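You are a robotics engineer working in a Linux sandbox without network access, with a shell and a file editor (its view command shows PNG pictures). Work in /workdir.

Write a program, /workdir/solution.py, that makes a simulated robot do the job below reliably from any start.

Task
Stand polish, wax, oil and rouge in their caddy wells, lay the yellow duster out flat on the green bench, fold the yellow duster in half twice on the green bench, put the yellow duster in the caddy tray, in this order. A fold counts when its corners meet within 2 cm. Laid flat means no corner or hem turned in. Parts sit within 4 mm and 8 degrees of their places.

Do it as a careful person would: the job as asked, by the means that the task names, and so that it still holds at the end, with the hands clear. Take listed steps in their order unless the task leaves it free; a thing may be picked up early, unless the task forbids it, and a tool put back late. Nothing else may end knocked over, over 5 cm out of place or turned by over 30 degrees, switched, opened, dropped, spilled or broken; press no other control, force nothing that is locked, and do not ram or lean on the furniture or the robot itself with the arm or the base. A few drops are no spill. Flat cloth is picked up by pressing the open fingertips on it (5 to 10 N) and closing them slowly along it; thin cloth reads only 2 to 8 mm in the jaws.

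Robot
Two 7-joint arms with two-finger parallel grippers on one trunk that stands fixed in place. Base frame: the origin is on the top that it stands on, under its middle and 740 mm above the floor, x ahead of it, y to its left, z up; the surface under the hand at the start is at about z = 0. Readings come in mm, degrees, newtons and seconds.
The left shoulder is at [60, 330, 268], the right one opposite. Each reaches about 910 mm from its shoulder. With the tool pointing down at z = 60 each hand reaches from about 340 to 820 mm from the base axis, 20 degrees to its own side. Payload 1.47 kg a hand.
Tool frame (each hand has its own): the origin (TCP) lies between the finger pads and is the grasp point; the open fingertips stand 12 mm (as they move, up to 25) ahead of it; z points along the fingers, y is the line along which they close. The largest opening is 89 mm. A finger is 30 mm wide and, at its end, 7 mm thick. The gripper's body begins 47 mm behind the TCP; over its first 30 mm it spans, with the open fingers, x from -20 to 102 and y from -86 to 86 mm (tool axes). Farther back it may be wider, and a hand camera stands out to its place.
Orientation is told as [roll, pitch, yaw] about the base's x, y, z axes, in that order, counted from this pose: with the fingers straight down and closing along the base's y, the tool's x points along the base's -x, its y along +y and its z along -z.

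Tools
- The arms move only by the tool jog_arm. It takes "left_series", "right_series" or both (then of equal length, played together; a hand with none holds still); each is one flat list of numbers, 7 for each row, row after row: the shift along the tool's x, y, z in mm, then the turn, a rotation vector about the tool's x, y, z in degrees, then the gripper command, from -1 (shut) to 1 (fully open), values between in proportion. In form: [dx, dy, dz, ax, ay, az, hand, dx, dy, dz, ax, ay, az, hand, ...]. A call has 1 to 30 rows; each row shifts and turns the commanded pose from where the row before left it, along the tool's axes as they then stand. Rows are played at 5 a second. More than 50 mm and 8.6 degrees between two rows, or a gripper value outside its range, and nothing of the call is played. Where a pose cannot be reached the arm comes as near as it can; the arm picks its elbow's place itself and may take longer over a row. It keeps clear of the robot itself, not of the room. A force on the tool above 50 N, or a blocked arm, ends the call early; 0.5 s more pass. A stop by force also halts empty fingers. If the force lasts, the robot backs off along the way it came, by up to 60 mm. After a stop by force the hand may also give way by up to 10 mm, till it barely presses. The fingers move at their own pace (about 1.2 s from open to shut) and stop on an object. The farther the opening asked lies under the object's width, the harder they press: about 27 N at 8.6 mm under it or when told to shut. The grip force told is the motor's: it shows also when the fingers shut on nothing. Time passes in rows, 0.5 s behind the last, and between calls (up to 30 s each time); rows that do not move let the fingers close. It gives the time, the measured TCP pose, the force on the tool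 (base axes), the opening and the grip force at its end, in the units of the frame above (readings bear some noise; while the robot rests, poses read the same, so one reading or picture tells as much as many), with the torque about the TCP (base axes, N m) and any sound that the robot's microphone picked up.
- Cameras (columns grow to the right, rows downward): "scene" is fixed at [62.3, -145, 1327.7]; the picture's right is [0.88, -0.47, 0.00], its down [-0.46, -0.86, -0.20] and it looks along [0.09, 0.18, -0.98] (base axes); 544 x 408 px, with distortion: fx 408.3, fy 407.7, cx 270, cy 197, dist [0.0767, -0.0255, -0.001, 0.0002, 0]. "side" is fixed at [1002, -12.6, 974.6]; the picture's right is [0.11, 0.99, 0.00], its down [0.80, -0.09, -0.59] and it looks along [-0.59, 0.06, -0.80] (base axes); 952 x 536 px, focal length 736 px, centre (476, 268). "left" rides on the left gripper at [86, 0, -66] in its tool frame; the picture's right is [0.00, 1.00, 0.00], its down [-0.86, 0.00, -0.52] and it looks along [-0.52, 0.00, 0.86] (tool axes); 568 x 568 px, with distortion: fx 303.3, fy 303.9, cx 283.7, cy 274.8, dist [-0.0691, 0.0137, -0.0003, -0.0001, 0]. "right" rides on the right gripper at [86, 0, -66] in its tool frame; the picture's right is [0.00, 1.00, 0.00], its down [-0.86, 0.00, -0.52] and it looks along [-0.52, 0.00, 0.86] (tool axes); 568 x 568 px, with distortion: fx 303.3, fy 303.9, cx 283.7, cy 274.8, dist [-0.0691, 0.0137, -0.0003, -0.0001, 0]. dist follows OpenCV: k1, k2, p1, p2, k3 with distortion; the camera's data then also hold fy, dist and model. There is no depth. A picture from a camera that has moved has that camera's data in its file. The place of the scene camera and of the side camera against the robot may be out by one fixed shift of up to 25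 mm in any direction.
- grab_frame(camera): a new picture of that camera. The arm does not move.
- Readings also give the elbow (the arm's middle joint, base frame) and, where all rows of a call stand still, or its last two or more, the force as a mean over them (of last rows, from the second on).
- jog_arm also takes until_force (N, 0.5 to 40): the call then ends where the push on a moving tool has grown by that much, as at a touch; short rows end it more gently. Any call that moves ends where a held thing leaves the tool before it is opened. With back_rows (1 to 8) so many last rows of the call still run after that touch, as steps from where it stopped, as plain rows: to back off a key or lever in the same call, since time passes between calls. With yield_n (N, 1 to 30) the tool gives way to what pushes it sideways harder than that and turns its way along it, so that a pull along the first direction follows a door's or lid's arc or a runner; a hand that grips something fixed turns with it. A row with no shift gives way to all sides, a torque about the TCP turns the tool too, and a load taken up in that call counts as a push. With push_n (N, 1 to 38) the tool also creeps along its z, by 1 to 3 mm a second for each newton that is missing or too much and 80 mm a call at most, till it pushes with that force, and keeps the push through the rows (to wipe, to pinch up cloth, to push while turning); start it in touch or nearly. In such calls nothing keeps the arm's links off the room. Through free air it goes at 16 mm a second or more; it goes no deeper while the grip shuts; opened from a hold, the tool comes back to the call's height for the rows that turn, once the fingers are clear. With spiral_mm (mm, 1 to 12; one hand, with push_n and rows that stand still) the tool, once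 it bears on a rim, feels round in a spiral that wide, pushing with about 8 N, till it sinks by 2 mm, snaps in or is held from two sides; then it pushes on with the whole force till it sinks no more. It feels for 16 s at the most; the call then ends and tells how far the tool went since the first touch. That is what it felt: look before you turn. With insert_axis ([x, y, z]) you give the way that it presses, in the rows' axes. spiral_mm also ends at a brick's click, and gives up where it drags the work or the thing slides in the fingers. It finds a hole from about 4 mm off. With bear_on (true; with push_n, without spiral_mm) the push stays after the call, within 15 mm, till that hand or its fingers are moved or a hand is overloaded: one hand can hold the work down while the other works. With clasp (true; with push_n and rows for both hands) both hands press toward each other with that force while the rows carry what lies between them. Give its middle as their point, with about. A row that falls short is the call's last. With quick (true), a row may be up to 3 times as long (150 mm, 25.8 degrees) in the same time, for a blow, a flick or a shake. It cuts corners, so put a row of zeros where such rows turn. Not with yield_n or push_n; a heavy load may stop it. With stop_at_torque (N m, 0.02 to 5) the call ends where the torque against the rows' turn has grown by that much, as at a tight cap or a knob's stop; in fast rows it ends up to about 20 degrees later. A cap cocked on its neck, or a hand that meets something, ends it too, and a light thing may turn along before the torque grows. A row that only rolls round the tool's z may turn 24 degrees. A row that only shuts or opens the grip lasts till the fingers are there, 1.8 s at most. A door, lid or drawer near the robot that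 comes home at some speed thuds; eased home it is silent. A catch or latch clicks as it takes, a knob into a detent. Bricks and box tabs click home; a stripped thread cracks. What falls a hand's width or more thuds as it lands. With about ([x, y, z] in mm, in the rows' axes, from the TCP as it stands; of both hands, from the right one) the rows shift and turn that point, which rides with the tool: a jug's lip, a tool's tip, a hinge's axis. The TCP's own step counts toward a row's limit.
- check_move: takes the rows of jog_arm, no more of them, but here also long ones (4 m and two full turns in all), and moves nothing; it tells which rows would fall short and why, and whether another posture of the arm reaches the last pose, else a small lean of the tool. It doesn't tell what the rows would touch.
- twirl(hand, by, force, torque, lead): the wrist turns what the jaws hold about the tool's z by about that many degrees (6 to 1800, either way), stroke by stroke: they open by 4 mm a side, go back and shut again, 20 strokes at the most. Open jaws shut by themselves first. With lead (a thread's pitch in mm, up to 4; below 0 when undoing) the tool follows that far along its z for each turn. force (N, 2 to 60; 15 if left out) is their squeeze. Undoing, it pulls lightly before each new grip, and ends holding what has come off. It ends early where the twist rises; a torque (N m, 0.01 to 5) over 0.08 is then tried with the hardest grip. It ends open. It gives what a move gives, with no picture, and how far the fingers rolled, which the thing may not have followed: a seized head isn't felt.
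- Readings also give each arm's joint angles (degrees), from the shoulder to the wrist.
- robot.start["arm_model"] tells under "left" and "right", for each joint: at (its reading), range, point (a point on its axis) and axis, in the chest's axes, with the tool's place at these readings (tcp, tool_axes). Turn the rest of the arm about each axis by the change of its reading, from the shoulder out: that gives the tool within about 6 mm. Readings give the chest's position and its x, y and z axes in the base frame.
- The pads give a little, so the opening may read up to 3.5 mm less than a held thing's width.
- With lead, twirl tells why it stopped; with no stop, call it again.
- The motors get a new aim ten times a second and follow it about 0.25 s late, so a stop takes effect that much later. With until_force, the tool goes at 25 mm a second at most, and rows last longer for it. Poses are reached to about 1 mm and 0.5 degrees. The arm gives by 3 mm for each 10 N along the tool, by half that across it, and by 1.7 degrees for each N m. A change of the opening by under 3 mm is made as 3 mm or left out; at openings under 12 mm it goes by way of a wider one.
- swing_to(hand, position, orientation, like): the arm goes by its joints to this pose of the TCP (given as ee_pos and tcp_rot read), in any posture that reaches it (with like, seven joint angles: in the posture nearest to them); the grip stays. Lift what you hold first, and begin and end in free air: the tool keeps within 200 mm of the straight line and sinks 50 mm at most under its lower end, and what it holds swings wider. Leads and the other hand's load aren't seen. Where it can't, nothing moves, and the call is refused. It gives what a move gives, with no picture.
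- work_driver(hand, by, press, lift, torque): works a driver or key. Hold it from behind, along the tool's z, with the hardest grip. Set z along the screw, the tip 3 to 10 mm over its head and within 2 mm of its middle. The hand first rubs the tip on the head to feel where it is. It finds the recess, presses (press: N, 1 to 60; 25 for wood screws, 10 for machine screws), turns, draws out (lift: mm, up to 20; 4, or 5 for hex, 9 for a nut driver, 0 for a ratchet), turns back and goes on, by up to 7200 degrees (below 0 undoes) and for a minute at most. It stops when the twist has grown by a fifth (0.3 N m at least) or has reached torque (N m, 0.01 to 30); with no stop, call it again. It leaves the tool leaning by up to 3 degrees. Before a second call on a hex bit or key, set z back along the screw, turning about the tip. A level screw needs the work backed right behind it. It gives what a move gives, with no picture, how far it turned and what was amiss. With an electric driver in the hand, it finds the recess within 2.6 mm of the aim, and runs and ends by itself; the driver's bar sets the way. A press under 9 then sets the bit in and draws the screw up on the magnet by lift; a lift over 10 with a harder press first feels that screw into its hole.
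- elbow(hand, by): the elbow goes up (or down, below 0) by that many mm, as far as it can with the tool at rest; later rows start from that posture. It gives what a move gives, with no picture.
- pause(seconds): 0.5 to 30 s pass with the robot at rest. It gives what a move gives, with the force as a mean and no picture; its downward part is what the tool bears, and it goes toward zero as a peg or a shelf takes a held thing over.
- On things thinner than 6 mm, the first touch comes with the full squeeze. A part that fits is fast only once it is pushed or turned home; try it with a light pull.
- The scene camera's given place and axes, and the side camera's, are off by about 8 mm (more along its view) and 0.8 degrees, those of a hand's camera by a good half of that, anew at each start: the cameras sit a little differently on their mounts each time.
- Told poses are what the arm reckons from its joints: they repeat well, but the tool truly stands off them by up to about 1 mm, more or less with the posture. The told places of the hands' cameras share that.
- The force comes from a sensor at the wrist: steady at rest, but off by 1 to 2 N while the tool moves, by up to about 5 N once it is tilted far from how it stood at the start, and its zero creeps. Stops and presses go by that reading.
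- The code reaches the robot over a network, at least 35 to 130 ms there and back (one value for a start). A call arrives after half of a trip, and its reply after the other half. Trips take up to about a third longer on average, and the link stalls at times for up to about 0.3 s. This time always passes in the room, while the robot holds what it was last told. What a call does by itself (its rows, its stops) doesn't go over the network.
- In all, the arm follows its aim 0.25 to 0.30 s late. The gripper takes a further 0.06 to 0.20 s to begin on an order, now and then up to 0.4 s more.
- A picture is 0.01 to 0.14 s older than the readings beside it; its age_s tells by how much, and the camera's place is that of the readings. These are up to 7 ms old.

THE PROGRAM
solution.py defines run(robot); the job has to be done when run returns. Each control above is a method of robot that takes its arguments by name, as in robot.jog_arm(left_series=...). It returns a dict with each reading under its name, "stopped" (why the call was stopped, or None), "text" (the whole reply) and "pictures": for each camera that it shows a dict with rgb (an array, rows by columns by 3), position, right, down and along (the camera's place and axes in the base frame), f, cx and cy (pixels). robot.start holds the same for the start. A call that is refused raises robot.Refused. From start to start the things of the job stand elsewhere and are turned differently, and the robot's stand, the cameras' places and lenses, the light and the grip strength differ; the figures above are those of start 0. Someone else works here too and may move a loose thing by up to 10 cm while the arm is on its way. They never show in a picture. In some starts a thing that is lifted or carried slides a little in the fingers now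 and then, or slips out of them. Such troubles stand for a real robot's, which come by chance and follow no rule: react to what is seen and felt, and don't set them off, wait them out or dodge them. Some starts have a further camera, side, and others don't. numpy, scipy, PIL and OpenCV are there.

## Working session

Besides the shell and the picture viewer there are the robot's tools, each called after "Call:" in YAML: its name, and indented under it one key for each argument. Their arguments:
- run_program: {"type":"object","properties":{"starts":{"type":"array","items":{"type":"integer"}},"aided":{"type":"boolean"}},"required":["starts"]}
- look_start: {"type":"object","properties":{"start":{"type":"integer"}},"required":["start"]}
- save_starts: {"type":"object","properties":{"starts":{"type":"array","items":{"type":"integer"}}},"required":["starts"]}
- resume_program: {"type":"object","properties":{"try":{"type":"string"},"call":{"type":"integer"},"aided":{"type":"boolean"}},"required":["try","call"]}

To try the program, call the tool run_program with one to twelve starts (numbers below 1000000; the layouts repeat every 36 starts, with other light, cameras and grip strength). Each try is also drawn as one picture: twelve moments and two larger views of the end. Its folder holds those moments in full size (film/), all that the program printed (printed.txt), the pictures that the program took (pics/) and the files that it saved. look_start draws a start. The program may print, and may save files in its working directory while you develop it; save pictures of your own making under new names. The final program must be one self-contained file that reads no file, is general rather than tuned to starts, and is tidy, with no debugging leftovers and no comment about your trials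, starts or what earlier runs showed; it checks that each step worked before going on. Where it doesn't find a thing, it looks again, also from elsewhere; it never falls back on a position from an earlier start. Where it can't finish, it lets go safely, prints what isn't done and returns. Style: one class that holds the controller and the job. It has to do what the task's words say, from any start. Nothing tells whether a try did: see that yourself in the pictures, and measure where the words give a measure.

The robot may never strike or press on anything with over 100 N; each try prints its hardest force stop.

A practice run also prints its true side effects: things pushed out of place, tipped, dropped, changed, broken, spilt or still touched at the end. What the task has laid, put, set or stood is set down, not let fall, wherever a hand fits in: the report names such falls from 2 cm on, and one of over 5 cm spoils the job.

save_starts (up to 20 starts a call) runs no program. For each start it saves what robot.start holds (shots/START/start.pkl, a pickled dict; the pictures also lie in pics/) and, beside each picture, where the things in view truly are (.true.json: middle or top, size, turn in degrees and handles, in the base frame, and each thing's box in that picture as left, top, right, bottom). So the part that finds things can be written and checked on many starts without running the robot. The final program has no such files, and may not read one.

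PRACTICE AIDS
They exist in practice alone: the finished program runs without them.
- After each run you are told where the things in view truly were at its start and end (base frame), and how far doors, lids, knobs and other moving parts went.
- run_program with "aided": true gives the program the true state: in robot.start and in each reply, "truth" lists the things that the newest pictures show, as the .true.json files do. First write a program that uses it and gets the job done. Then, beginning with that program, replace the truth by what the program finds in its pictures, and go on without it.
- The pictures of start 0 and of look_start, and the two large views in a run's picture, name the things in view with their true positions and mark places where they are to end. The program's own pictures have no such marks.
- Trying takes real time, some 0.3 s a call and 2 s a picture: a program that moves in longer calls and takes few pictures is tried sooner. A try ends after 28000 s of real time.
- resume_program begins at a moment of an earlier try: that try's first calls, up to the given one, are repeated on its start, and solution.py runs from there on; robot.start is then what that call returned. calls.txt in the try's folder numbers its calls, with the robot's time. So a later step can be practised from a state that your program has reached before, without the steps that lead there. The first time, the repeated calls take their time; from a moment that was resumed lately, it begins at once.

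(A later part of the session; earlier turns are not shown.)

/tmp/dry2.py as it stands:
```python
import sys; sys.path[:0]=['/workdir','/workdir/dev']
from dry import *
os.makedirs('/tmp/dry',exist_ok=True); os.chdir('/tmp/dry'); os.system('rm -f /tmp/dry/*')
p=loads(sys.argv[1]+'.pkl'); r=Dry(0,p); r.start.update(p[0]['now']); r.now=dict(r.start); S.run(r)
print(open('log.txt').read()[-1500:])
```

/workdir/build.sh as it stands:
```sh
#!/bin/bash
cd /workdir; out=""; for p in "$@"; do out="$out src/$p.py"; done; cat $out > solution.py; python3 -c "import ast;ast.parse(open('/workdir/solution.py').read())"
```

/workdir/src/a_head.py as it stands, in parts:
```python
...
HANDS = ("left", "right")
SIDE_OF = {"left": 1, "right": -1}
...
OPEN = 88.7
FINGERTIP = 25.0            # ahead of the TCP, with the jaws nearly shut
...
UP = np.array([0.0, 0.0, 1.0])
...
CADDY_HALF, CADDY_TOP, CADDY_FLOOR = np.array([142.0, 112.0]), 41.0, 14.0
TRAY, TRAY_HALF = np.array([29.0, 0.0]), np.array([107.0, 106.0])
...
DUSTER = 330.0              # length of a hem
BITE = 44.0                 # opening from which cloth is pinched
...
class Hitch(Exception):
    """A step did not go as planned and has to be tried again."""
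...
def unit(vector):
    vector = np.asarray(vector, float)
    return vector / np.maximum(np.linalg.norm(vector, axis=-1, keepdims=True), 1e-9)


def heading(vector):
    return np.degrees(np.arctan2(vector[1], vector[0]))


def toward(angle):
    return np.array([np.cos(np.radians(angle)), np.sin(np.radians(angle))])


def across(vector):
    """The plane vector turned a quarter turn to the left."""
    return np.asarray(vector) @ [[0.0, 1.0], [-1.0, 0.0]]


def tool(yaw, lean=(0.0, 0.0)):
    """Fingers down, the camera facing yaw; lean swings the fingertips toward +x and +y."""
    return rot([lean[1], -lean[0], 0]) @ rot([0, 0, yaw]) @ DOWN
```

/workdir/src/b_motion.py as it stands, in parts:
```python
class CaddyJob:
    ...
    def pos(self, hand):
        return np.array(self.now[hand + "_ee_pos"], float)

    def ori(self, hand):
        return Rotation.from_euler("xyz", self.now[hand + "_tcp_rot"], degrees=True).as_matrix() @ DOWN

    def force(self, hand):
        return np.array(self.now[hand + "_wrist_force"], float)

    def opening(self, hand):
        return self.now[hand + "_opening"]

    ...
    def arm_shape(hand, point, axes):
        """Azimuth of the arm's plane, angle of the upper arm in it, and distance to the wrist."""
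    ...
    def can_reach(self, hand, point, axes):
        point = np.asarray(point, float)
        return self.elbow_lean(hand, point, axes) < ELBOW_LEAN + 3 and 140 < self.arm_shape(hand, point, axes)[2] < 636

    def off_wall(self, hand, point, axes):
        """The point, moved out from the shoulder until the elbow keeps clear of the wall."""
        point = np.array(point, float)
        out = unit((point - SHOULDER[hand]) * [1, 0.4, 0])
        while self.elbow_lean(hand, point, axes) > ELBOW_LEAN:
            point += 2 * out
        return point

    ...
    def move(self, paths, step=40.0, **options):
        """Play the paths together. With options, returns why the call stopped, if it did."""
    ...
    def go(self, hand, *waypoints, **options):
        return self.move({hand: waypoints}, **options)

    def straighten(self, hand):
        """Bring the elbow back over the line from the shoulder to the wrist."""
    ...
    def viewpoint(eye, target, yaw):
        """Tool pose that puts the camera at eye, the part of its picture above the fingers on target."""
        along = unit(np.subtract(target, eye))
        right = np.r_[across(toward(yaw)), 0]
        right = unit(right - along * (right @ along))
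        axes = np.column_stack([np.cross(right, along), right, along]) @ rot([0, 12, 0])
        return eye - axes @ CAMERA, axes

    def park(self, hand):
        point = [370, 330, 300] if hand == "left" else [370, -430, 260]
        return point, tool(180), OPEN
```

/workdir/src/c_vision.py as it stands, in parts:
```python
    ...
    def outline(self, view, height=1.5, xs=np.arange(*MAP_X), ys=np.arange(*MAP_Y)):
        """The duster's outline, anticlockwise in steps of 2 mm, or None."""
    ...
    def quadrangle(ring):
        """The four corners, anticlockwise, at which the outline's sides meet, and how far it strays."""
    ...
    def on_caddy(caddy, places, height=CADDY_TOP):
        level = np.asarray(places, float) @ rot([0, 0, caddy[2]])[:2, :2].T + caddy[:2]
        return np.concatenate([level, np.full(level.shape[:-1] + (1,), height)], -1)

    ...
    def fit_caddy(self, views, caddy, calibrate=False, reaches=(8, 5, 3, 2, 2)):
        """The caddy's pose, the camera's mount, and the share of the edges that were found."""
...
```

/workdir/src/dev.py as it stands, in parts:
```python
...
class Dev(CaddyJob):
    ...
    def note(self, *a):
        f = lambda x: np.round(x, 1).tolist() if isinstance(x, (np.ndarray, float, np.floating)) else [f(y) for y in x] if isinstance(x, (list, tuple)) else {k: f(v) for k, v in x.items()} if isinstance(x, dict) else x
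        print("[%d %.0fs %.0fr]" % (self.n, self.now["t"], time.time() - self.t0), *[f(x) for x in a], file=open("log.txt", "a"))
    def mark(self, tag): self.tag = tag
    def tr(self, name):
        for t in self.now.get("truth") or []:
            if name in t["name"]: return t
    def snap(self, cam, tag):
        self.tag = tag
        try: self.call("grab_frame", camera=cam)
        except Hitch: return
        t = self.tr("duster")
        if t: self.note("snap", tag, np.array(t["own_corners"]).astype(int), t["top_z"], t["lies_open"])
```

View /workdir/start0/pics/000_side.png

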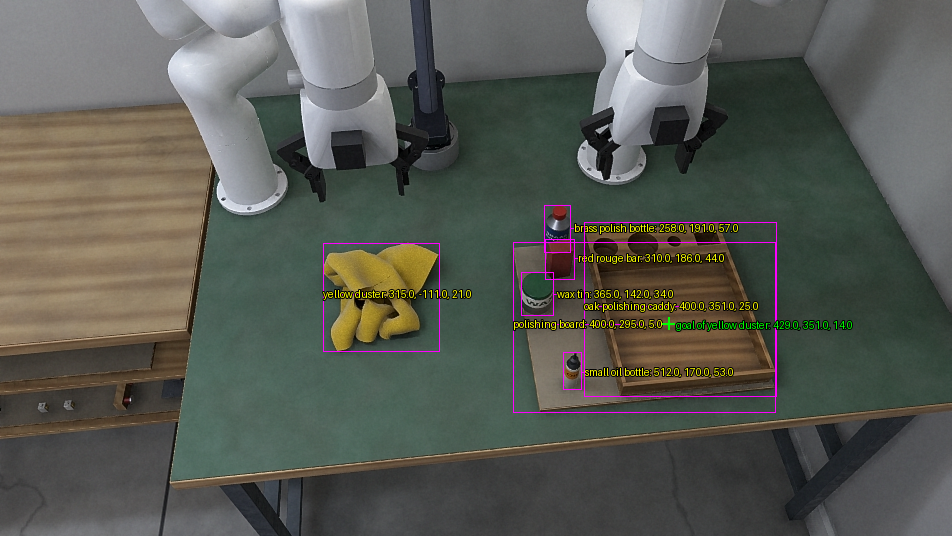

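```bash
cd /workdir; cp /tmp/dry2.py dev/dry2.py; cp src/e_cloth.py exp/e_cloth_old.py; cat > src/e_cloth.py <<'EOF'
    # ---------------------------------------------------------------- handling cloth

    def look_at_duster(self):
        """A picture from above the clear part of the bench, and the duster's outline in it."""
        x, y = self.spot
        for eye, target in (([x - 15, y + 100], [x - 15, y]), ([x - 15, 230], [x - 15, 230]), ([x - 60, y + 60], [x - 100, y - 200])):
            self.move({"left": [(*self.viewpoint([*eye, 560], [*target, 0], 180), OPEN)], "right": [self.park("right")]})
            view = self.picture()
            for hand in HANDS:
                self.straighten(hand)
            ring = self.outline(view)
            if ring is not None:
                return view, ring
        raise Hitch("the duster is nowhere to be seen")

    def can_pinch(self, hand, place, yaw, width=BITE):
        point = np.array([*place, FINGERTIP + 2])
        turn = yaw - self.arm_shape(hand, point, tool(yaw))[0]
        fingers = place + np.outer([-1, 1], across(toward(yaw))) * (width / 2 + 4)
        on_board = fingers[:, 1].max() + 15 * abs(toward(yaw)[1]) > self.board_edge - 6
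        clear = fingers[:, 1].min() > self.board_edge + 20 or not on_board
        return (self.can_reach(hand, point, tool(yaw)) and 15 < turn < 345 and clear and fingers[:, 0].max() < self.brink - 2
                and -385 < place[1] < self.caddy[1] - CADDY_HALF[1] - 50)

    def press(self, grips, width, push):
        """Press the fingertips on the cloth; grips are (place, yaw)."""
        self.move({hand: [(self.off_wall(hand, [*place, 130], tool(yaw)), tool(yaw), width), ([*place, 65],), ([*place, 47],)]
                   for hand, (place, yaw) in grips.items()})
        self.move({hand: [([*place, FINGERTIP + 5],)] for hand, (place, _) in grips.items()}, step=4, until_force=6)
        self.move({hand: [(None, None, None, 3)] for hand in grips}, push_n=push)

    def pinch(self, grips, width=BITE, push=8, shift=(0, 0)):
        """Press the open fingertips on the cloth, shut them and lift a little."""
        self.press(grips, width, push)
        if self.move({hand: [(self.pos(hand) + [*shift, 0], None, 0, 6), (None, None, None, 3)] for hand in grips}, push_n=push):
            self.move({hand: [(None, None, 0, 5)] for hand in grips}, push_n=push)
        self.note("pinched", [(hand, self.pos(hand), self.force(hand), self.opening(hand)) for hand in grips])
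        self.move({hand: [(self.pos(hand) + 35 * UP,)] for hand in grips}, yield_n=30)
        self.check_hold(grips)

    def check_hold(self, hands):
        if min(self.opening(hand) for hand in hands) < 1.2:
            raise Hitch("a hand does not hold the duster")

    def let_go(self):
        """Set down whatever cloth a hand has, and take both hands up."""
        for hand in HANDS:
            if self.grip[hand] < BITE and self.opening(hand) > 0.5:
                x, y, z = self.pos(hand)
                down = self.off_wall(hand, [min(x, self.brink - 80), y, FINGERTIP + 20], self.ori(hand))
                if z > 150:
                    self.go(hand, ([*down[:2], 150],))
                self.go(hand, (down,), step=5, until_force=6)
        self.move({hand: [(None, None, BITE + 10, 3),
                          (self.off_wall(hand, [*self.pos(hand)[:2], max(self.pos(hand)[2], 160)], self.ori(hand)),)]
                   for hand in HANDS})

    def carry(self, stages, twist, step=25.0):
        """Move the hands as the ends of a bar.

        A stage is (middle, heading from the right hand to the left, gap, leans, opening, rows);
        twist is each hand's yaw against the bar.
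        """
        paths = {hand: [] for hand in HANDS}
        for stage in stages:
            middle, angle, gap, leans, width, rows = (*stage, None, None, None)[:6]
            for hand, lean in zip(HANDS, leans or ((0, 0), (0, 0))):
                point = middle + np.r_[toward(angle), 0] * SIDE_OF[hand] * gap / 2
                paths[hand].append((point, tool(angle + twist[hand], lean), width, rows))
        self.move(paths, step=step)

    def bar(self):
        span = self.pos("left") - self.pos("right")
        return (self.pos("left") + self.pos("right")) / 2, heading(span), np.linalg.norm(span)

    def swing_bar(self, middle, angle, gap, twist):
        """Take the hands to another place and heading without their coming nearer to each other."""
        start, turn, _ = self.bar()
        stages = []
        for share in np.linspace(0, 1, 2 + int(abs(angle - turn) // 20))[1:]:
            point, now = start + share * (middle - start), turn + share * (angle - turn)
            for hand in HANDS:
                end = point + np.r_[toward(now), 0] * SIDE_OF[hand] * gap / 2
                point += self.off_wall(hand, end, tool(now + twist[hand])) - end
            stages.append((point, now, gap))
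        self.carry(stages, twist, step=35)

    # ---------------------------------------------------------------- laying it flat

    @staticmethod
    def corner_grip(ring, tip, partner):
        """The place nearest to a tip where both fingers, closing across the line to the partner, stand on cloth."""
        along = unit(partner - tip)
        contour, best = ring.astype(np.float32), None
        for ahead in range(14, 54, 4):
            for aside in range(-40, 41, 4):
                place = tip + ahead * along + aside * across(along)
                depth = min(cv2.pointPolygonTest(contour, tuple(map(float, place + way * (BITE / 2 + 3) * across(along))), True)
                            for way in (-1, 1))
                cost = ahead + 0.7 * abs(aside) + 3 * max(4 - depth, 0)
                if best is None or cost < best[0]:
                    best = cost, place
        return best[1]

    def twist_for(self, places):
        """Yaws against the bar with which both hands can pinch at these places, or None."""
        span = places["left"] - places["right"]
        for twist, least in (((180, 0), 150), ((0, 0), 190), ((180, 180), 190), ((0, 180), 270)):
            twist = dict(zip(HANDS, twist))
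            if np.linalg.norm(span) > least and all(
                    self.can_pinch(hand, places[hand], heading(span) + twist[hand]) for hand in HANDS):
                return twist
        return None

    def best_pair(self, ring, tips, used, rng):
        """Where to pinch the two tips most likely to be the ends of one hem, and the twist; or None."""
        pairs = []
        for left in tips:
            for right in tips:
                span = left["place"] - right["place"]
                chord, angle = np.linalg.norm(span), heading(span)
                if chord < 185 or not 15 < angle < 160:
                    continue
                steps = (left["index"] - right["index"]) % len(ring)
                way = 2.0 * min(steps, len(ring) - steps)
                straight = np.exp(-(((way - chord) / 30) ** 2))
                stale = sum(weight * (np.linalg.norm(tip["place"] - place) < 70) for tip in (left, right) for place, weight in used)
                pairs.append((left["odds"] + right["odds"] + straight * (0.5 + 1.5 * np.exp(-(((way - DUSTER) / 14) ** 2)))
                              - 0.9 * (chord > DUSTER + 20) - stale + rng.uniform(0, 0.2), left["place"], right["place"]))
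        self.note("tips", [(t["place"], round(t["odds"], 2)) for t in tips])
        for worth, left, right in sorted(pairs, key=lambda pair: -pair[0]):
            places = {"left": self.corner_grip(ring, left, right), "right": self.corner_grip(ring, right, left)}
            twist = self.twist_for(places)
            if twist:
                self.note("pair", worth, places, twist)
                return places, twist
        return None

    def draw_out(self, ring, tips, rng):
        """Hang the duster from one tip and trail it across the bench."""
        x, y = self.spot
        for tip in sorted(tips, key=lambda tip: -tip["odds"] - rng.uniform(0, 0.2)):
            inward = unit(sum(tip["edges"]))
            place, yaw = tip["place"] + inward * BITE / 2, heading(inward) % 180 + 90
            hands = [hand for hand in HANDS[::-1] if self.can_pinch(hand, place, yaw)]
            if hands:
                break
        else:
            raise Hitch("no part of the duster can be reached")
        hand, other = hands[0], HANDS[hands[0] == "left"]
        self.note("draw out", hand, place)
        self.move({other: [self.park(other)]})
        self.pinch({hand: (place, yaw)})
        start, end = ([x - 20, -300], [x - 20, y + 140]) if hand == "right" else ([x - 20, y + 160], [x - 20, y - 120])
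        self.go(hand, (self.off_wall(hand, [*place, 200], tool(yaw)),), ([*start, 470], tool(180)), step=35)
        self.check_hold([hand])
        self.go(hand, ([*np.add(start, end) / 2, 200],), ([*end, FINGERTIP + 10],), (None, None, BITE + 10, 4), ([*end, 150],), step=25)

    def spread_once(self, ring, places, twist):
        """Hang the duster taut between the hands and trail it outward; returns where they let go."""
        span = places["left"] - places["right"]
        depth = np.abs((ring - places["left"]) @ across(unit(span))).max()
        cover = cv2.contourArea(ring.astype(np.float32)) / DUSTER**2
        self.pinch({hand: (places[hand], heading(span) + twist[hand]) for hand in HANDS})
        x, y = self.spot
        self.swing_bar(np.array([x - 30, y, 370]), 90, max(self.bar()[2] - 10, 150), twist)
        self.check_hold(HANDS)
        gap = self.bar()[2]
        self.move({hand: [(self.pos(hand) + [0, SIDE_OF[hand] * max(380 - gap, 2) / 2, 0],)] for hand in HANDS}, step=5, until_force=2.5)
        self.check_hold(HANDS)
        gap = self.bar()[2] - 6
        over = cover > 0.72 and depth > 240 and 255 < gap < 330
        self.note("stretched", gap, "cover", 100 * cover, "depth", depth, "over", over, [self.opening(h) for h in HANDS])
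        y = max(y, gap / 2 - 252)
        start, end = (x - 165, self.brink + 22) if over else (x - 195, self.brink - 35)
        back, ahead = ((-35, 0),) * 2, ((15, 0),) * 2
        self.carry([([start, y, 350], 90, gap, back), ([start, y, 345], 90, gap, back, None, 4)], twist, step=35)
        self.carry([([start + 105, y, 290], 90, gap, ((-15, 0),) * 2), ([end - 70, y, 75], 90, gap, ahead), ([end, y, 38], 90, gap, ahead)], twist)
        self.check_hold(HANDS)
        self.snap("side", "trailed")
        self.carry([([end + 18, y, 40], 90, gap, ahead, 36, 4), ([end + 18, y, 40], 90, gap, ahead, None, 2),
                    ([end + 30, y, 80], 90, gap, ahead), ([end, y, 150], 90, gap, ahead)], twist)
        return [np.array([end + 15, y + side * (gap / 2 + 15)]) for side in (1, -1)]

    def haul_in(self, ring):
        """Slide a duster that hangs over the bench's edge back onto it; False if it does not hang over."""
        over = ring[ring[:, 0] > self.brink - 3]
        if len(over) < 60:
            return False
        places = {}
        for hand, y in (("left", over[:, 1].max() - 40), ("right", over[:, 1].min() + 40)):
            places[hand] = np.array([ring[np.abs(ring[:, 1] - y) < 15, 0].min() + 25, y])
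        nearest = min(place[0] for place in places.values())
        twist = self.twist_for(places)
        shift = np.array([self.brink - 12 - DUSTER - (nearest - 25), self.spot[1] - np.mean([place[1] for place in places.values()])])
        if not twist or shift[0] > -15:
            return False
        shift[0] = max(shift[0], -130)
        angle = heading(places["left"] - places["right"])
        self.note("haul", places, shift)
        self.press({hand: (places[hand], angle + twist[hand]) for hand in HANDS}, 14, 5)
        self.move({hand: [(self.pos(hand) + [*shift, 0],), (None, None, None, 2)] for hand in HANDS}, step=12, push_n=5)
        self.move({hand: [(self.pos(hand) + 40 * UP,)] for hand in HANDS}, yield_n=30)
        return True

    def lies_flat(self, ring):
        corners, blunt, wavy = self.quadrangle(ring)
        sides = np.linalg.norm(corners - np.roll(corners, 1, 0), axis=1)
        cover = cv2.contourArea(ring.astype(np.float32)) / DUSTER**2
        self.note("flat?", corners, sides, "blunt", blunt, "wavy", wavy, "cover", 100 * cover)
        return cover > 0.975 and sides.min() > DUSTER - 10 and blunt < 7 and wavy < 12

    def spread(self, rng, rounds=16):
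        used = []
        for _ in range(rounds):
            self.mark("look")
            view, ring = self.look_at_duster()
            try:
                if not self.lies_flat(ring) and self.haul_in(ring):
                    self.mark("hauled")
                    view, ring = self.look_at_duster()
                if self.lies_flat(ring):
                    return ring
                tips = self.tips(view, ring)
                pair = self.best_pair(ring, tips, used, rng)
                if pair:
                    used = used + [(place, 0.5) for place in pair[0].values()]
                    used = [(place, 0.5) for place in self.spread_once(ring, *pair)]
                else:
                    self.draw_out(ring, tips, rng)
                    used = []
            except Hitch as hitch:
                self.note("HITCH", hitch)
                self.let_go()
        raise Hitch("the duster would not lie flat")

    # ---------------------------------------------------------------- folding it

    @staticmethod
    def midline(corners, direction):
        """Ends of the outline's middle line that runs most nearly along direction: (left, right)."""
        middles = (corners + np.roll(corners, -1, 0)) / 2
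        k = np.argmax((middles - np.roll(middles, 2, 0)) @ direction)
        return middles[k], middles[k - 2]

    def trail(self, start, way, angle, gap, twist, length, leans, run=80, slide=60, low=33):
        """Lay what hangs from the hands down from start along way, and let go."""
        top = length + FINGERTIP + 14
        stages = [(0, top, None), (0, top, 4), (run, top - run / 2.2, None), (length + slide - 30, low + 17, None), (length + slide, low, None)]
        self.carry([(start + way * ahead + UP * z, angle, gap, leans, None, rows) for ahead, z, rows in stages], twist, step=18)
        self.check_hold(HANDS)
        end = start + way * (length + slide + 10)
        self.carry([(end + UP * (low + 5), angle, gap, leans, 40, 4), (end + UP * (low + 5), angle, gap, leans, None, 2),
                    (end + UP * 75, angle, gap, leans), (end + UP * 130, angle, gap, leans)], twist)

    def fold_once(self, corners):
        ends = self.midline(corners, toward(0))
        line, twist, leans = unit(ends[0] - ends[1]), {"left": 180, "right": 180}, ((8, -20), (-12, -20))
        self.pinch({hand: (end - SIDE_OF[hand] * 12 * line, heading(line) + 180) for hand, end in zip(HANDS, ends)}, 50)
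        middle, _, gap = self.bar()
        x, y = self.spot
        self.carry([([x, middle[1], 200], 0, gap, leans), ([x, y - 85, 200], 0, gap, leans)], twist)
        self.trail(np.array([x, y - 85, 0]), np.array([0, 1.0, 0]), 0, gap, twist, 140, leans)

    def fold_again(self, corners, width=60, push=20, bias=0.0):
        ends = self.midline(corners, toward(90))
        line, twist, leans = unit(ends[0] - ends[1]), {"left": 180, "right": 0}, ((-20, 0),) * 2
        self.pinch({hand: (end - SIDE_OF[hand] * 13 * line + across(line) * bias, heading(line) + twist[hand])
                    for hand, end in zip(HANDS, ends)}, width, push)
        self.snap("right", "lifted")
        middle, _, gap = self.bar()
        self.carry([([middle[0], middle[1], 200], 90, gap), ([290, middle[1], 200], 90, gap, leans)], twist)
        self.snap("side", "hung")
        self.trail(np.array([290, middle[1], 0]), np.array([1.0, 0, 0]), 90, gap, twist, 165 - width / 2, leans, low=35)

    def stow(self, corners, width=56, inset=4, push=22, draw=1.0):
        far = np.argmax((corners + np.roll(corners, -1, 0))[:, 0])
        ends = corners[(far + 1) % 4], corners[far]
        line, twist, leans = unit(ends[0] - ends[1]), {"left": 180, "right": 0}, ((-15, 0), (0, 22))
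        inward = across(line)
        self.pinch({hand: (end - SIDE_OF[hand] * 14 * line + inward * (inset + width / 2), heading(line) + twist[hand])
                    for hand, end in zip(HANDS, ends)}, width, push, inward * draw * width / 2)
        self.snap("right", "lifted")
        middle, angle, gap = self.bar()
        start = self.on_caddy(self.caddy, TRAY - [91, 0], CADDY_FLOOR)
        self.carry([([middle[0] - 70, middle[1], 140], angle, gap), ([390, middle[1], 290], 90, gap),
                    ([390, start[1], 290], 90, gap, leans), (start + 216 * UP, 90, gap, leans)], twist)
        self.snap("side", "hung")
        self.trail(start, np.r_[toward(self.caddy[2]), 0], 90 + self.caddy[2], gap, twist, 165 - width - inset, leans, run=44, slide=25, low=39)
EOF
cat > src/x4.py <<'EOF'
class X(Dev):
    def picture(self):
        v = Dev.picture(self); t = self.tr("duster")
        if t:
            c = np.array(t["own_corners"]); self.note("TRUE", self.tag, c.astype(int), t["top_z"], 100 * t["lies_open"], "max", np.linalg.norm(c - c[:, None], axis=2).max())
        return v
def run(robot):
    j = X(robot); j.rng = rng = np.random.default_rng(int(robot.start["pictures"]["left"]["rgb"].sum()))
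    cad = np.r_[j.tr("polishing caddy")["centre"][:2], 0.0]
    j.straighten("left")
    views = []; j.mark("survey")
    for eye, target, yaw in (([340, 210, 500], [370, 210, 0], 20), ([400, 110, 400], [390, 260, 0], 100), ([470, 330, 400], [380, 300, 0], 200)):
        j.move({"left": [j.viewpoint(eye, target, yaw)], "right": [j.park("right")]}); views.append(j.picture())
    j.caddy, j.mount, q = j.fit_caddy(views, cad, True)
    j.note("caddy", j.caddy, cad, j.mount, q)
    j.brink = 595.0; j.board_edge = cad[1] - 231
    j.spot = np.array([j.brink - 12 - DUSTER / 2, j.board_edge - DUSTER / 2 - 35])
    try:
        ring = j.spread(rng, 8)
        j.fold_once(j.quadrangle(ring)[0])
        j.mark("fold1"); view, ring = j.look_at_duster(); j.note("quad", j.quadrangle(ring))
        a = dict(width=float(rng.choice([46, 60])), push=float(rng.choice([20, 28]))); j.note("FOLD2", a)
        j.fold_again(j.quadrangle(ring)[0], **a)
        j.mark("fold2"); view, ring = j.look_at_duster(); j.note("quad", j.quadrangle(ring))
        a = dict(width=float(rng.choice([50, 60])), inset=float(rng.choice([4, 10])), draw=float(rng.choice([0.5, 1.0]))); j.note("STOW", a)
        j.stow(j.quadrangle(ring)[0], **a)
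        j.move({"left": [(*j.viewpoint([480, cad[1], 380], [430, cad[1], 0], 180), OPEN)], "right": [([400, -50, 250], tool(120))]})
        j.mark("stowed"); j.picture()
    except Hitch as e:
        j.note("FAILED", e)
EOF
./build.sh a_head b_motion c_vision e_cloth dev x4; python3 dev/dry.py '009_start0/p*_look' '009_start0/p*_fold1' '009_start0/p*_fold2' | cut -c1-220 | tail -80
```

```text
[3 5s 0r] TRUE survey [[371, -63, 1], [417, -174, 5], [308, -81, 41], [298, -28, 12]] 62.0 22.0 max 188.5
[5 8s 0r] TRUE survey [[371, -63, 1], [417, -174, 5], [308, -81, 41], [298, -28, 12]] 62.0 22.0 max 188.5
[7 11s 0r] TRUE survey [[371, -63, 1], [417, -174, 5], [308, -81, 41], [298, -28, 12]] 62.0 22.0 max 188.5
[7 11s 0r] caddy [401.1, 350.0, -0.8] [400.0, 351.0, 0.0] [0.2, -1.0, 6.7, -0.4, -0.1, 0.8] 0.9
[9 14s 0r] TRUE look [[371, -63, 1], [417, -174, 5], [308, -81, 41], [298, -28, 12]] 62.0 22.0 max 188.5
[11 14s 0r] flat? [[220.3, -15.5], [246.9, -207.6], [418.2, -183.9], [391.6, 8.2]] [172.9, 194.0, 172.9, 194.0] blunt inf wavy inf cover 22.3
[11 14s 0r] flat? [[220.3, -15.5], [246.9, -207.6], [418.2, -183.9], [391.6, 8.2]] [172.9, 194.0, 172.9, 194.0] blunt inf wavy inf cover 22.3
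[11 14s 0r] tips [[[250.3, -201.8], 0.3], [[415.7, -169.3], 0.1], [[407.0, -127.4], 0.1], [[393.2, -49.6], 0.1], [[266.7, -9.1], 0.0]]
[11 14s 0r] draw out right [261.3, -182.7]
[16 24s 0r] pinched [['right', [261.3, -182.7, 30.0], [0.0, 0.0, 0.0], 3]]
[22 38s 0r] TRUE look [[354, -78, 1], [612, -280, -3], [463, -26, 1], [582, 122, 1]] 40.0 56.0 max 403.1
[24 38s 0r] flat? [[351.2, -78.0], [598.6, -288.8], [810.4, -40.2], [563.0, 170.6]] [326.5, 325.0, 326.5, 325.0] blunt inf wavy inf cover 56.4
[24 38s 0r] flat? [[351.2, -78.0], [598.6, -288.8], [810.4, -40.2], [563.0, 170.6]] [326.5, 325.0, 326.5, 325.0] blunt inf wavy inf cover 56.4
[24 38s 0r] tips [[[605.6, -278.9], 0.7], [[631.8, -216.1], 0.1], [[594.6, 140.9], 0.2], [[556.7, 129.5], 0.1], [[355.0, -77.7], 0.8]]
[24 38s 0r] draw out right [376.9, -75.9]
[29 49s 0r] pinched [['right', [376.9, -75.9, 30.0], [0.0, 0.0, 0.0], 3]]
[35 64s 0r] TRUE look [[242, -203, 1], [570, -209, 1], [534, 119, 1], [234, 101, 3]] 17.0 93.0 max 457.2
[37 64s 0r] flat? [[235.8, -215.3], [570.2, -214.5], [536.8, 120.9], [238.1, 101.9]] [317.2, 334.4, 337.0, 299.3] blunt 5.0 wavy 10.9 cover 96.9
[37 64s 0r] flat? [[235.8, -215.3], [570.2, -214.5], [536.8, 120.9], [238.1, 101.9]] [317.2, 334.4, 337.0, 299.3] blunt 5.0 wavy 10.9 cover 96.9
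[37 64s 0r] tips [[[235.3, -215.1], 0.8], [[566.3, -211.3], 0.5], [[534.9, 116.6], 0.5], [[237.8, 100.2], 0.7]]
[37 64s 0r] pair 3.0 {'left': [265.7, 86.0], 'right': [263.4, -201.3]} {'left': 180, 'right': 0}
[41 73s 0r] pinched [['left', [265.7, 86.0, 30.0], [0.0, 0.0, 0.0], 3], ['right', [263.4, -201.3, 30.0], [0.0, 0.0, 0.0], 3]]
[44 77s 1r] stretched 290.0 cover 96.9 depth 305.5 over True [3, 3]
[49 90s 1r] TRUE look [[248, -226, 1], [572, -217, 1], [549, 111, 1], [222, 94, 1]] 16.0 96.0 max 468.2
[51 90s 1r] flat? [[240.6, -215.0], [572.7, -214.0], [549.7, 110.7], [224.7, 99.1]] [314.6, 332.1, 325.5, 325.2] blunt 3.8 wavy 15.2 cover 99.5
[51 90s 1r] flat? [[240.6, -215.0], [572.7, -214.0], [549.7, 110.7], [224.7, 99.1]] [314.6, 332.1, 325.5, 325.2] blunt 3.8 wavy 15.2 cover 99.5
[51 90s 1r] tips [[[239.6, -220.7], 0.7], [[567.7, -216.9], 0.7], [[549.1, 107.4], 0.5], [[224.5, 94.8], 0.8]]
[51 90s 1r] pair 3.0 {'left': [253.1, 82.2], 'right': [270.9, -205.2]} {'left': 180, 'right': 0}
[55 98s 1r] pinched [['left', [253.1, 82.2, 30.0], [0.0, 0.0, 0.0], 3], ['right', [270.9, -205.2, 30.0], [0.0, 0.0, 0.0], 3]]
[58 102s 1r] stretched 290.5 cover 99.5 depth 302.5 over True [3, 3]
[63 115s 1r] TRUE look [[254, -223, 1], [588, -225, 1], [584, 106, 1], [258, 108, 1]] 12.0 98.0 max 468.8
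[65 115s 1r] flat? [[247.7, -222.4], [585.0, -228.0], [584.4, 106.3], [260.3, 109.9]] [332.6, 337.4, 334.3, 324.1] blunt 3.6 wavy 4.3 cover 101.3
[65 115s 1r] flat? [[247.7, -222.4], [585.0, -228.0], [584.4, 106.3], [260.3, 109.9]] [332.6, 337.4, 334.3, 324.1] blunt 3.6 wavy 4.3 cover 101.3
[69 124s 1r] pinched [['left', [572.7, -60.7, 30.0], [0.0, 0.0, 0.0], 3], ['right', [266.0, -56.4, 30.0], [0.0, 0.0, 0.0], 3]]
[75 137s 1r] TRUE fold1 [[240, -34, 1], [572, -67, 2], [577, -57, 3], [240, -24, 2]] 23.0 50.0 max 338.6
[77 137s 1r] quad [[[236.3, -31.8], [574.5, -67.2], [584.3, 98.0], [243.3, 126.4]], 6.7, 8.9]
[77 137s 1r] FOLD2 {'width': 46.0, 'push': 20.0}
[81 146s 1r] pinched [['left', [413.1, 99.2, 30.0], [0.0, 0.0, 0.0], 3], ['right', [406.1, -36.5, 30.0], [0.0, 0.0, 0.0], 3]]
[87 160s 1r] TRUE fold2 [[350, -55, 1], [382, -47, 1], [449, 45, 1], [350, 44, 2]] 60.0 26.0 max 140.7
[89 160s 1r] quad [[[340.1, -55.3], [514.5, -54.4], [506.4, 106.1], [356.7, 119.8]], 9.8, 23.0]
[89 160s 1r] STOW {'width': 50.0, 'inset': 10.0, 'draw': 1.0}
[93 169s 1r] pinched [['left', [447.2, 89.1, 30.0], [0.0, 0.0, 0.0], 3], ['right', [453.9, -43.4, 30.0], [0.0, 0.0, 0.0], 3]]
[99 186s 1r] TRUE stowed [[350, -55, 1], [382, -47, 1], [449, 45, 1], [350, 44, 2]] 60.0 26.0 max 140.7
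```

Call:
run_program:
  starts: [0,2,10,15,17,18,21,23,25,27,31,32]
  aided: true

```text
start 0: the program ran to its end; ended at 337 s after 142 calls; force stops 0; side effects: none; picture: runs/016_start0/film.png
truly, at the start (base frame, mm): small oil bottle middle [512.0, 170.0, 53.0], turned 90.0 degrees; brass polish bottle middle [258.0, 191.0, 57.0], turned 72.0 degrees; wax tin middle [365.0, 142.0, 34.0], turned -80.0 degrees; red rouge bar middle [310.0, 186.0, 44.0], turned 95.0 degrees; yellow duster middle [315.0, -111.0, 21.0], its own corners [[371.0, -63.0, 1.0], [417.0, -174.0, 5.0], [308.0, -81.0, 41.0], [298.0, -28.0, 12.0]], 22% lying open; green bench top [200.0, 195.0, 0.0], turned -90.0 degrees; caddy tray top [429.0, 351.0, 14.0], turned 90.0 degrees; oak polishing caddy middle [400.0, 351.0, 25.0], turned 90.0 degrees; polishing board middle [400.0, 295.0, 5.0], turned 90.0 degrees
truly, at the end (base frame, mm): small oil bottle middle [512.0, 170.0, 53.0], turned 90.0 degrees; brass polish bottle middle [258.0, 191.0, 57.0], turned 72.0 degrees; wax tin middle [365.0, 142.0, 34.0], turned -80.0 degrees; red rouge bar middle [310.0, 186.0, 44.0], turned 95.0 degrees; yellow duster middle [407.0, 374.0, 29.0], its own corners [[327.0, 314.0, 23.0], [359.0, 308.0, 15.0], [356.0, 274.0, 17.0], [317.0, 369.0, 42.0]], 24% lying open; green bench top [200.0, 195.0, 0.0], turned -90.0 degrees; caddy tray top [429.0, 351.0, 14.0], turned 90.0 degrees; oak polishing caddy middle [400.0, 351.0, 25.0], turned 90.0 degrees; polishing board middle [400.0, 295.0, 5.0], turned 90.0 degrees

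start 2: the program ran to its end; ended at 263 s after 96 calls; force stops 0; side effects: none; picture: runs/016_start2/film.png
truly, at the start (base frame, mm): small oil bottle middle [512.0, 170.0, 53.0], turned 90.0 degrees; brass polish bottle middle [265.0, 141.0, 57.0], turned -102.0 degrees; wax tin middle [391.0, 175.0, 34.0], turned 163.0 degrees; red rouge bar middle [255.0, 199.0, 44.0], turned -48.0 degrees; yellow duster middle [359.0, -45.0, 24.0], its own corners [[392.0, 4.0, 1.0], [470.0, -76.0, 1.0], [328.0, -20.0, 64.0], [330.0, 35.0, 1.0]], 21% lying open; green bench top [200.0, 195.0, 0.0], turned -90.0 degrees; caddy tray top [429.0, 351.0, 14.0], turned 90.0 degrees; oak polishing caddy middle [400.0, 351.0, 25.0], turned 90.0 degrees; polishing board middle [400.0, 295.0, 5.0], turned 90.0 degrees
truly, at the end (base frame, mm): small oil bottle middle [512.0, 170.0, 53.0], turned 90.0 degrees; brass polish bottle middle [265.0, 141.0, 57.0], turned -102.0 degrees; wax tin middle [391.0, 175.0, 34.0], turned 163.0 degrees; red rouge bar middle [255.0, 199.0, 44.0], turned -48.0 degrees; yellow duster middle [522.0, -78.0, 7.0], its own corners [[434.0, -86.0, 7.0], [556.0, -297.0, 1.0], [342.0, -45.0, 5.0], [554.0, 104.0, 6.0]], 54% lying open; green bench top [200.0, 195.0, 0.0], turned -90.0 degrees; caddy tray top [429.0, 351.0, 14.0], turned 90.0 degrees; polishing board middle [400.0, 295.0, 5.0], turned 90.0 degrees; oak polishing caddy middle [400.0, 351.0, 25.0], turned 90.0 degrees

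start 10: the program ran to its end; ended at 302 s after 132 calls; force stops 0; side effects: none; picture: runs/016_start10/film.png
truly, at the start (base frame, mm): small oil bottle middle [512.0, 170.0, 53.0], turned 90.0 degrees; brass polish bottle middle [333.0, 182.0, 57.0], turned -152.0 degrees; wax tin middle [446.0, 186.0, 34.0], turned 157.0 degrees; red rouge bar middle [549.0, 156.0, 44.0], turned 97.0 degrees; yellow duster middle [425.0, -92.0, 20.0], its own corners [[469.0, -33.0, 1.0], [538.0, -111.0, 1.0], [407.0, -52.0, 45.0], [355.0, -10.0, 1.0]], 21% lying open; green bench top [200.0, 195.0, 0.0], turned -90.0 degrees; caddy tray top [429.0, 351.0, 14.0], turned 90.0 degrees; oak polishing caddy middle [400.0, 351.0, 25.0], turned 90.0 degrees; polishing board middle [400.0, 295.0, 5.0], turned 90.0 degrees
truly, at the end (base frame, mm): small oil bottle middle [512.0, 170.0, 53.0], turned 90.0 degrees; brass polish bottle middle [333.0, 182.0, 57.0], turned -152.0 degrees; wax tin middle [446.0, 186.0, 34.0], turned 157.0 degrees; red rouge bar middle [549.0, 156.0, 44.0], turned 97.0 degrees; yellow duster middle [420.0, 365.0, 28.0], its own corners [[355.0, 277.0, 15.0], [323.0, 323.0, 36.0], [323.0, 338.0, 15.0], [385.0, 349.0, 15.0]], 25% lying open; green bench top [200.0, 195.0, 0.0], turned -90.0 degrees; caddy tray top [429.0, 351.0, 14.0], turned 90.0 degrees; oak polishing caddy middle [400.0, 351.0, 25.0], turned 90.0 degrees; polishing board middle [400.0, 295.0, 5.0], turned 90.0 degrees

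start 15: the program ran to its end; ended at 331 s after 132 calls; force stops 0; side effects: none; picture: runs/016_start15/film.png
truly, at the start (base frame, mm): small oil bottle middle [512.0, 170.0, 53.0], turned 90.0 degrees; brass polish bottle middle [285.0, 143.0, 57.0], turned 84.0 degrees; wax tin middle [384.0, 145.0, 34.0], turned 14.0 degrees; red rouge bar middle [447.0, 135.0, 44.0], turned 71.0 degrees; yellow duster middle [334.0, -107.0, 22.0], its own corners [[373.0, -59.0, 1.0], [444.0, -151.0, 4.0], [326.0, -74.0, 48.0], [310.0, -32.0, 1.0]], 21% lying open; green bench top [200.0, 195.0, 0.0], turned -90.0 degrees; caddy tray top [429.0, 351.0, 14.0], turned 90.0 degrees; polishing board middle [400.0, 295.0, 5.0], turned 90.0 degrees; oak polishing caddy middle [400.0, 351.0, 25.0], turned 90.0 degrees
truly, at the end (base frame, mm): small oil bottle middle [512.0, 170.0, 53.0], turned 90.0 degrees; brass polish bottle middle [285.0, 142.0, 57.0], turned 81.0 degrees; wax tin middle [384.0, 145.0, 34.0], turned 14.0 degrees; red rouge bar middle [447.0, 135.0, 44.0], turned 71.0 degrees; yellow duster middle [498.0, -89.0, -7.0], its own corners [[605.0, -196.0, -68.0], [607.0, 71.0, -68.0], [336.0, 74.0, 1.0], [376.0, -242.0, 7.0]], 75% lying open; green bench top [200.0, 195.0, 0.0], turned -90.0 degrees; caddy tray top [429.0, 351.0, 14.0], turned 90.0 degrees; polishing board middle [400.0, 295.0, 5.0], turned 90.0 degrees; oak polishing caddy middle [400.0, 351.0, 25.0], turned 90.0 degrees

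start 17: the program ran to its end; ended at 311 s after 124 calls; force stops 0; side effects: none; picture: runs/016_start17/film.png
truly, at the start (base frame, mm): small oil bottle middle [512.0, 170.0, 53.0], turned 90.0 degrees; brass polish bottle middle [288.0, 170.0, 57.0], turned 90.0 degrees; wax tin middle [373.0, 146.0, 34.0], turned 99.0 degrees; red rouge bar middle [466.0, 167.0, 44.0], turned -31.0 degrees; yellow duster middle [314.0, -42.0, 24.0], its own corners [[358.0, 11.0, 1.0], [430.0, -70.0, 1.0], [290.0, -11.0, 53.0], [244.0, 32.0, 7.0]], 21% lying open; green bench top [200.0, 195.0, 0.0], turned -90.0 degrees; caddy tray top [429.0, 351.0, 14.0], turned 90.0 degrees; polishing board middle [400.0, 295.0, 5.0], turned 90.0 degrees; oak polishing caddy middle [400.0, 351.0, 25.0], turned 90.0 degrees
truly, at the end (base frame, mm): small oil bottle middle [512.0, 170.0, 53.0], turned 90.0 degrees; brass polish bottle middle [288.0, 170.0, 57.0], turned 90.0 degrees; wax tin middle [373.0, 146.0, 34.0], turned 99.0 degrees; red rouge bar middle [466.0, 167.0, 44.0], turned -31.0 degrees; yellow duster middle [544.0, -81.0, -29.0], its own corners [[422.0, -262.0, 1.0], [398.0, 71.0, 2.0], [614.0, 92.0, -127.0], [598.0, -225.0, -148.0]], 61% lying open; green bench top [200.0, 195.0, 0.0], turned -90.0 degrees; caddy tray top [429.0, 351.0, 14.0], turned 90.0 degrees; polishing board middle [400.0, 295.0, 5.0], turned 90.0 degrees; oak polishing caddy middle [400.0, 351.0, 25.0], turned 90.0 degrees

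start 18: the program ran to its end; ended at 259 s after 104 calls; force stops 0; side effects: none; picture: runs/016_start18/film.png
truly, at the start (base frame, mm): small oil bottle middle [512.0, 170.0, 53.0], turned 90.0 degrees; brass polish bottle middle [271.0, 161.0, 57.0], turned 117.0 degrees; wax tin middle [370.0, 170.0, 34.0], turned 90.0 degrees; red rouge bar middle [469.0, 142.0, 44.0], turned 96.0 degrees; yellow duster middle [319.0, -44.0, 22.0], its own corners [[350.0, 6.0, 1.0], [432.0, -67.0, 6.0], [307.0, -22.0, 59.0], [234.0, 52.0, 6.0]], 22% lying open; green bench top [200.0, 195.0, 0.0], turned -90.0 degrees; caddy tray top [429.0, 351.0, 14.0], turned 90.0 degrees; oak polishing caddy middle [400.0, 351.0, 25.0], turned 90.0 degrees; polishing board middle [400.0, 295.0, 5.0], turned 90.0 degrees
truly, at the end (base frame, mm): small oil bottle middle [512.0, 170.0, 53.0], turned 90.0 degrees; brass polish bottle middle [271.0, 161.0, 57.0], turned 116.0 degrees; wax tin middle [370.0, 170.0, 34.0], turned 90.0 degrees; red rouge bar middle [469.0, 142.0, 44.0], turned 96.0 degrees; yellow duster middle [423.0, 359.0, 20.0], its own corners [[348.0, 278.0, 15.0], [363.0, 297.0, 15.0], [358.0, 271.0, 23.0], [345.0, 285.0, 16.0]], 25% lying open; green bench top [200.0, 195.0, 0.0], turned -90.0 degrees; caddy tray top [429.0, 351.0, 14.0], turned 90.0 degrees; oak polishing caddy middle [400.0, 351.0, 25.0], turned 90.0 degrees; polishing board middle [400.0, 295.0, 5.0], turned 90.0 degrees

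start 21: the program ran to its end; ended at 118 s after 45 calls; force stops 0; side effects: none; picture: runs/016_start21/film.png
truly, at the start (base frame, mm): small oil bottle middle [512.0, 170.0, 53.0], turned 90.0 degrees; brass polish bottle middle [258.0, 174.0, 57.0], turned -136.0 degrees; wax tin middle [354.0, 173.0, 34.0], turned 117.0 degrees; red rouge bar middle [500.0, 122.0, 44.0], turned 157.0 degrees; yellow duster middle [329.0, -67.0, 19.0], its own corners [[367.0, 0.0, 1.0], [452.0, -85.0, 3.0], [303.0, -29.0, 43.0], [262.0, 15.0, 1.0]], 22% lying open; green bench top [200.0, 195.0, 0.0], turned -90.0 degrees; caddy tray top [429.0, 351.0, 14.0], turned 90.0 degrees; polishing board middle [400.0, 295.0, 5.0], turned 90.0 degrees; oak polishing caddy middle [400.0, 351.0, 25.0], turned 90.0 degrees
truly, at the end (base frame, mm): small oil bottle middle [512.0, 170.0, 53.0], turned 90.0 degrees; brass polish bottle middle [258.0, 174.0, 57.0], turned -136.0 degrees; wax tin middle [354.0, 173.0, 34.0], turned 117.0 degrees; red rouge bar middle [498.0, 79.0, 13.0], turned 177.0 degrees; yellow duster middle [422.0, -91.0, 4.0], its own corners [[207.0, -9.0, 1.0], [333.0, -190.0, 13.0], [610.0, -131.0, 17.0], [507.0, 118.0, 1.0]], 83% lying open; green bench top [200.0, 195.0, 0.0], turned -90.0 degrees; caddy tray top [429.0, 351.0, 14.0], turned 90.0 degrees; polishing board middle [400.0, 295.0, 5.0], turned 90.0 degrees; oak polishing caddy middle [400.0, 351.0, 25.0], turned 90.0 degrees

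start 23: the program ran to its end; ended at 330 s after 113 calls; force stops 0; side effects: none; picture: runs/016_start23/film.png
truly, at the start (base frame, mm): small oil bottle middle [512.0, 170.0, 53.0], turned 90.0 degrees; brass polish bottle middle [256.0, 150.0, 57.0], turned 175.0 degrees; wax tin middle [368.0, 127.0, 34.0], turned -49.0 degrees; red rouge bar middle [448.0, 170.0, 44.0], turned 90.0 degrees; yellow duster middle [350.0, -22.0, 22.0], its own corners [[379.0, 21.0, 1.0], [464.0, -22.0, 1.0], [318.0, 8.0, 50.0], [271.0, 59.0, 1.0]], 21% lying open; green bench top [200.0, 195.0, 0.0], turned -90.0 degrees; caddy tray top [429.0, 351.0, 14.0], turned 90.0 degrees; oak polishing caddy middle [400.0, 351.0, 25.0], turned 90.0 degrees; polishing board middle [400.0, 295.0, 5.0], turned 90.0 degrees
truly, at the end (base frame, mm): small oil bottle middle [512.0, 170.0, 53.0], turned 90.0 degrees; brass polish bottle middle [256.0, 150.0, 57.0], turned 175.0 degrees; wax tin middle [368.0, 127.0, 34.0], turned -49.0 degrees; red rouge bar middle [448.0, 170.0, 44.0], turned 90.0 degrees; yellow duster middle [426.0, -44.0, 5.0], its own corners [[290.0, -125.0, 5.0], [292.0, -124.0, 3.0], [557.0, -122.0, 1.0], [554.0, -123.0, 3.0]], 42% lying open; green bench top [200.0, 195.0, 0.0], turned -90.0 degrees; caddy tray top [429.0, 351.0, 14.0], turned 90.0 degrees; polishing board middle [400.0, 295.0, 5.0], turned 90.0 degrees; oak polishing caddy middle [400.0, 351.0, 25.0], turned 90.0 degrees

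start 25: the program ran to its end; ended at 365 s after 127 calls; force stops 0; side effects: none; picture: runs/016_start25/film.png
truly, at the start (base frame, mm): small oil bottle middle [512.0, 170.0, 53.0], turned 90.0 degrees; brass polish bottle middle [373.0, 194.0, 57.0], turned -50.0 degrees; wax tin middle [358.0, 124.0, 34.0], turned -169.0 degrees; red rouge bar middle [434.0, 185.0, 44.0], turned -103.0 degrees; yellow duster middle [422.0, -89.0, 22.0], its own corners [[460.0, -41.0, 1.0], [535.0, -127.0, 1.0], [406.0, -59.0, 54.0], [392.0, -16.0, 1.0]], 21% lying open; green bench top [200.0, 195.0, 0.0], turned -90.0 degrees; caddy tray top [429.0, 351.0, 14.0], turned 90.0 degrees; oak polishing caddy middle [400.0, 351.0, 25.0], turned 90.0 degrees; polishing board middle [400.0, 295.0, 5.0], turned 90.0 degrees
truly, at the end (base frame, mm): small oil bottle middle [512.0, 170.0, 53.0], turned 90.0 degrees; brass polish bottle middle [373.0, 194.0, 57.0], turned -50.0 degrees; wax tin middle [354.0, 109.0, 32.0], turned -177.0 degrees; red rouge bar middle [434.0, 185.0, 44.0], turned -103.0 degrees; yellow duster middle [460.0, -50.0, 6.0], its own corners [[529.0, -12.0, 12.0], [311.0, 62.0, 4.0], [304.0, -196.0, 1.0], [548.0, -192.0, 3.0]], 69% lying open; green bench top [200.0, 195.0, 0.0], turned -90.0 degrees; caddy tray top [429.0, 351.0, 14.0], turned 90.0 degrees; polishing board middle [400.0, 295.0, 5.0], turned 90.0 degrees; oak polishing caddy middle [400.0, 351.0, 25.0], turned 90.0 degrees

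start 27: the program ran to its end; ended at 338 s after 126 calls; force stops 0; side effects: none; picture: runs/016_start27/film.png
truly, at the start (base frame, mm): small oil bottle middle [512.0, 170.0, 53.0], turned 90.0 degrees; brass polish bottle middle [300.0, 132.0, 57.0], turned -97.0 degrees; wax tin middle [360.0, 143.0, 34.0], turned 88.0 degrees; red rouge bar middle [471.0, 202.0, 44.0], turned -93.0 degrees; yellow duster middle [421.0, -42.0, 24.0], its own corners [[452.0, 0.0, 1.0], [524.0, -78.0, 1.0], [423.0, -6.0, 61.0], [382.0, 42.0, 1.0]], 20% lying open; green bench top [200.0, 195.0, 0.0], turned -90.0 degrees; caddy tray top [429.0, 351.0, 14.0], turned 90.0 degrees; oak polishing caddy middle [400.0, 351.0, 25.0], turned 90.0 degrees; polishing board middle [400.0, 295.0, 5.0], turned 90.0 degrees
truly, at the end (base frame, mm): small oil bottle middle [461.0, 154.0, 19.0], turned 107.0 degrees; brass polish bottle middle [300.0, 132.0, 57.0], turned -97.0 degrees; wax tin middle [360.0, 143.0, 34.0], turned 88.0 degrees; red rouge bar middle [471.0, 202.0, 44.0], turned -93.0 degrees; yellow duster middle [471.0, -66.0, 5.0], its own corners [[366.0, -8.0, 1.0], [560.0, 86.0, 43.0], [556.0, -225.0, 3.0], [308.0, -215.0, 1.0]], 65% lying open; green bench top [200.0, 195.0, 0.0], turned -90.0 degrees; caddy tray top [429.0, 351.0, 14.0], turned 90.0 degrees; polishing board middle [400.0, 295.0, 5.0], turned 90.0 degrees; oak polishing caddy middle [400.0, 351.0, 25.0], turned 90.0 degrees

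start 31: the program ran to its end; ended at 280 s after 96 calls; force stops 0; side effects: duster is still touched; picture: runs/016_start31/film.png
truly, at the start (base frame, mm): small oil bottle middle [512.0, 170.0, 53.0], turned 90.0 degrees; brass polish bottle middle [275.0, 177.0, 57.0], turned 131.0 degrees; wax tin middle [365.0, 139.0, 34.0], turned -98.0 degrees; red rouge bar middle [434.0, 140.0, 44.0], turned -88.0 degrees; yellow duster middle [343.0, -26.0, 22.0], its own corners [[384.0, 29.0, 1.0], [458.0, -63.0, 1.0], [334.0, 9.0, 45.0], [291.0, 51.0, 1.0]], 22% lying open; green bench top [200.0, 195.0, 0.0], turned -90.0 degrees; caddy tray top [429.0, 351.0, 14.0], turned 90.0 degrees; oak polishing caddy middle [400.0, 351.0, 25.0], turned 90.0 degrees; polishing board middle [400.0, 295.0, 5.0], turned 90.0 degrees
truly, at the end (base frame, mm): small oil bottle middle [512.0, 170.0, 53.0], turned 90.0 degrees; brass polish bottle middle [275.0, 177.0, 57.0], turned 131.0 degrees; wax tin middle [365.0, 139.0, 34.0], turned -97.0 degrees; red rouge bar middle [434.0, 140.0, 44.0], turned -87.0 degrees; yellow duster middle [421.0, -29.0, 19.0], its own corners [[544.0, -100.0, 7.0], [553.0, -92.0, 1.0], [288.0, -96.0, 1.0], [299.0, -104.0, 4.0]], 37% lying open; green bench top [200.0, 195.0, 0.0], turned -90.0 degrees; caddy tray top [429.0, 351.0, 14.0], turned 90.0 degrees; polishing board middle [400.0, 295.0, 5.0], turned 90.0 degrees; oak polishing caddy middle [400.0, 351.0, 25.0], turned 90.0 degrees

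start 32: the program ran to its end; ended at 364 s after 139 calls; force stops 0; side effects: none; picture: runs/016_start32/film.png
truly, at the start (base frame, mm): small oil bottle middle [512.0, 170.0, 53.0], turned 90.0 degrees; brass polish bottle middle [295.0, 128.0, 57.0], turned -159.0 degrees; wax tin middle [375.0, 137.0, 34.0], turned -155.0 degrees; red rouge bar middle [298.0, 200.0, 44.0], turned -149.0 degrees; yellow duster middle [329.0, -66.0, 23.0], its own corners [[374.0, -4.0, 1.0], [447.0, -94.0, 10.0], [301.0, -37.0, 54.0], [301.0, -1.0, 1.0]], 21% lying open; green bench top [200.0, 195.0, 0.0], turned -90.0 degrees; caddy tray top [429.0, 351.0, 14.0], turned 90.0 degrees; oak polishing caddy middle [400.0, 351.0, 25.0], turned 90.0 degrees; polishing board middle [400.0, 295.0, 5.0], turned 90.0 degrees
truly, at the end (base frame, mm): small oil bottle middle [512.0, 170.0, 53.0], turned 90.0 degrees; brass polish bottle middle [295.0, 128.0, 57.0], turned -159.0 degrees; wax tin middle [375.0, 137.0, 34.0], turned -155.0 degrees; red rouge bar middle [298.0, 200.0, 44.0], turned -149.0 degrees; yellow duster middle [517.0, -62.0, -16.0], its own corners [[610.0, -229.0, -99.0], [365.0, -225.0, 1.0], [366.0, 106.0, 1.0], [627.0, 90.0, -89.0]], 74% lying open; green bench top [200.0, 195.0, 0.0], turned -90.0 degrees; caddy tray top [429.0, 351.0, 14.0], turned 90.0 degrees; polishing board middle [400.0, 295.0, 5.0], turned 90.0 degrees; oak polishing caddy middle [400.0, 351.0, 25.0], turned 90.0 degrees
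```

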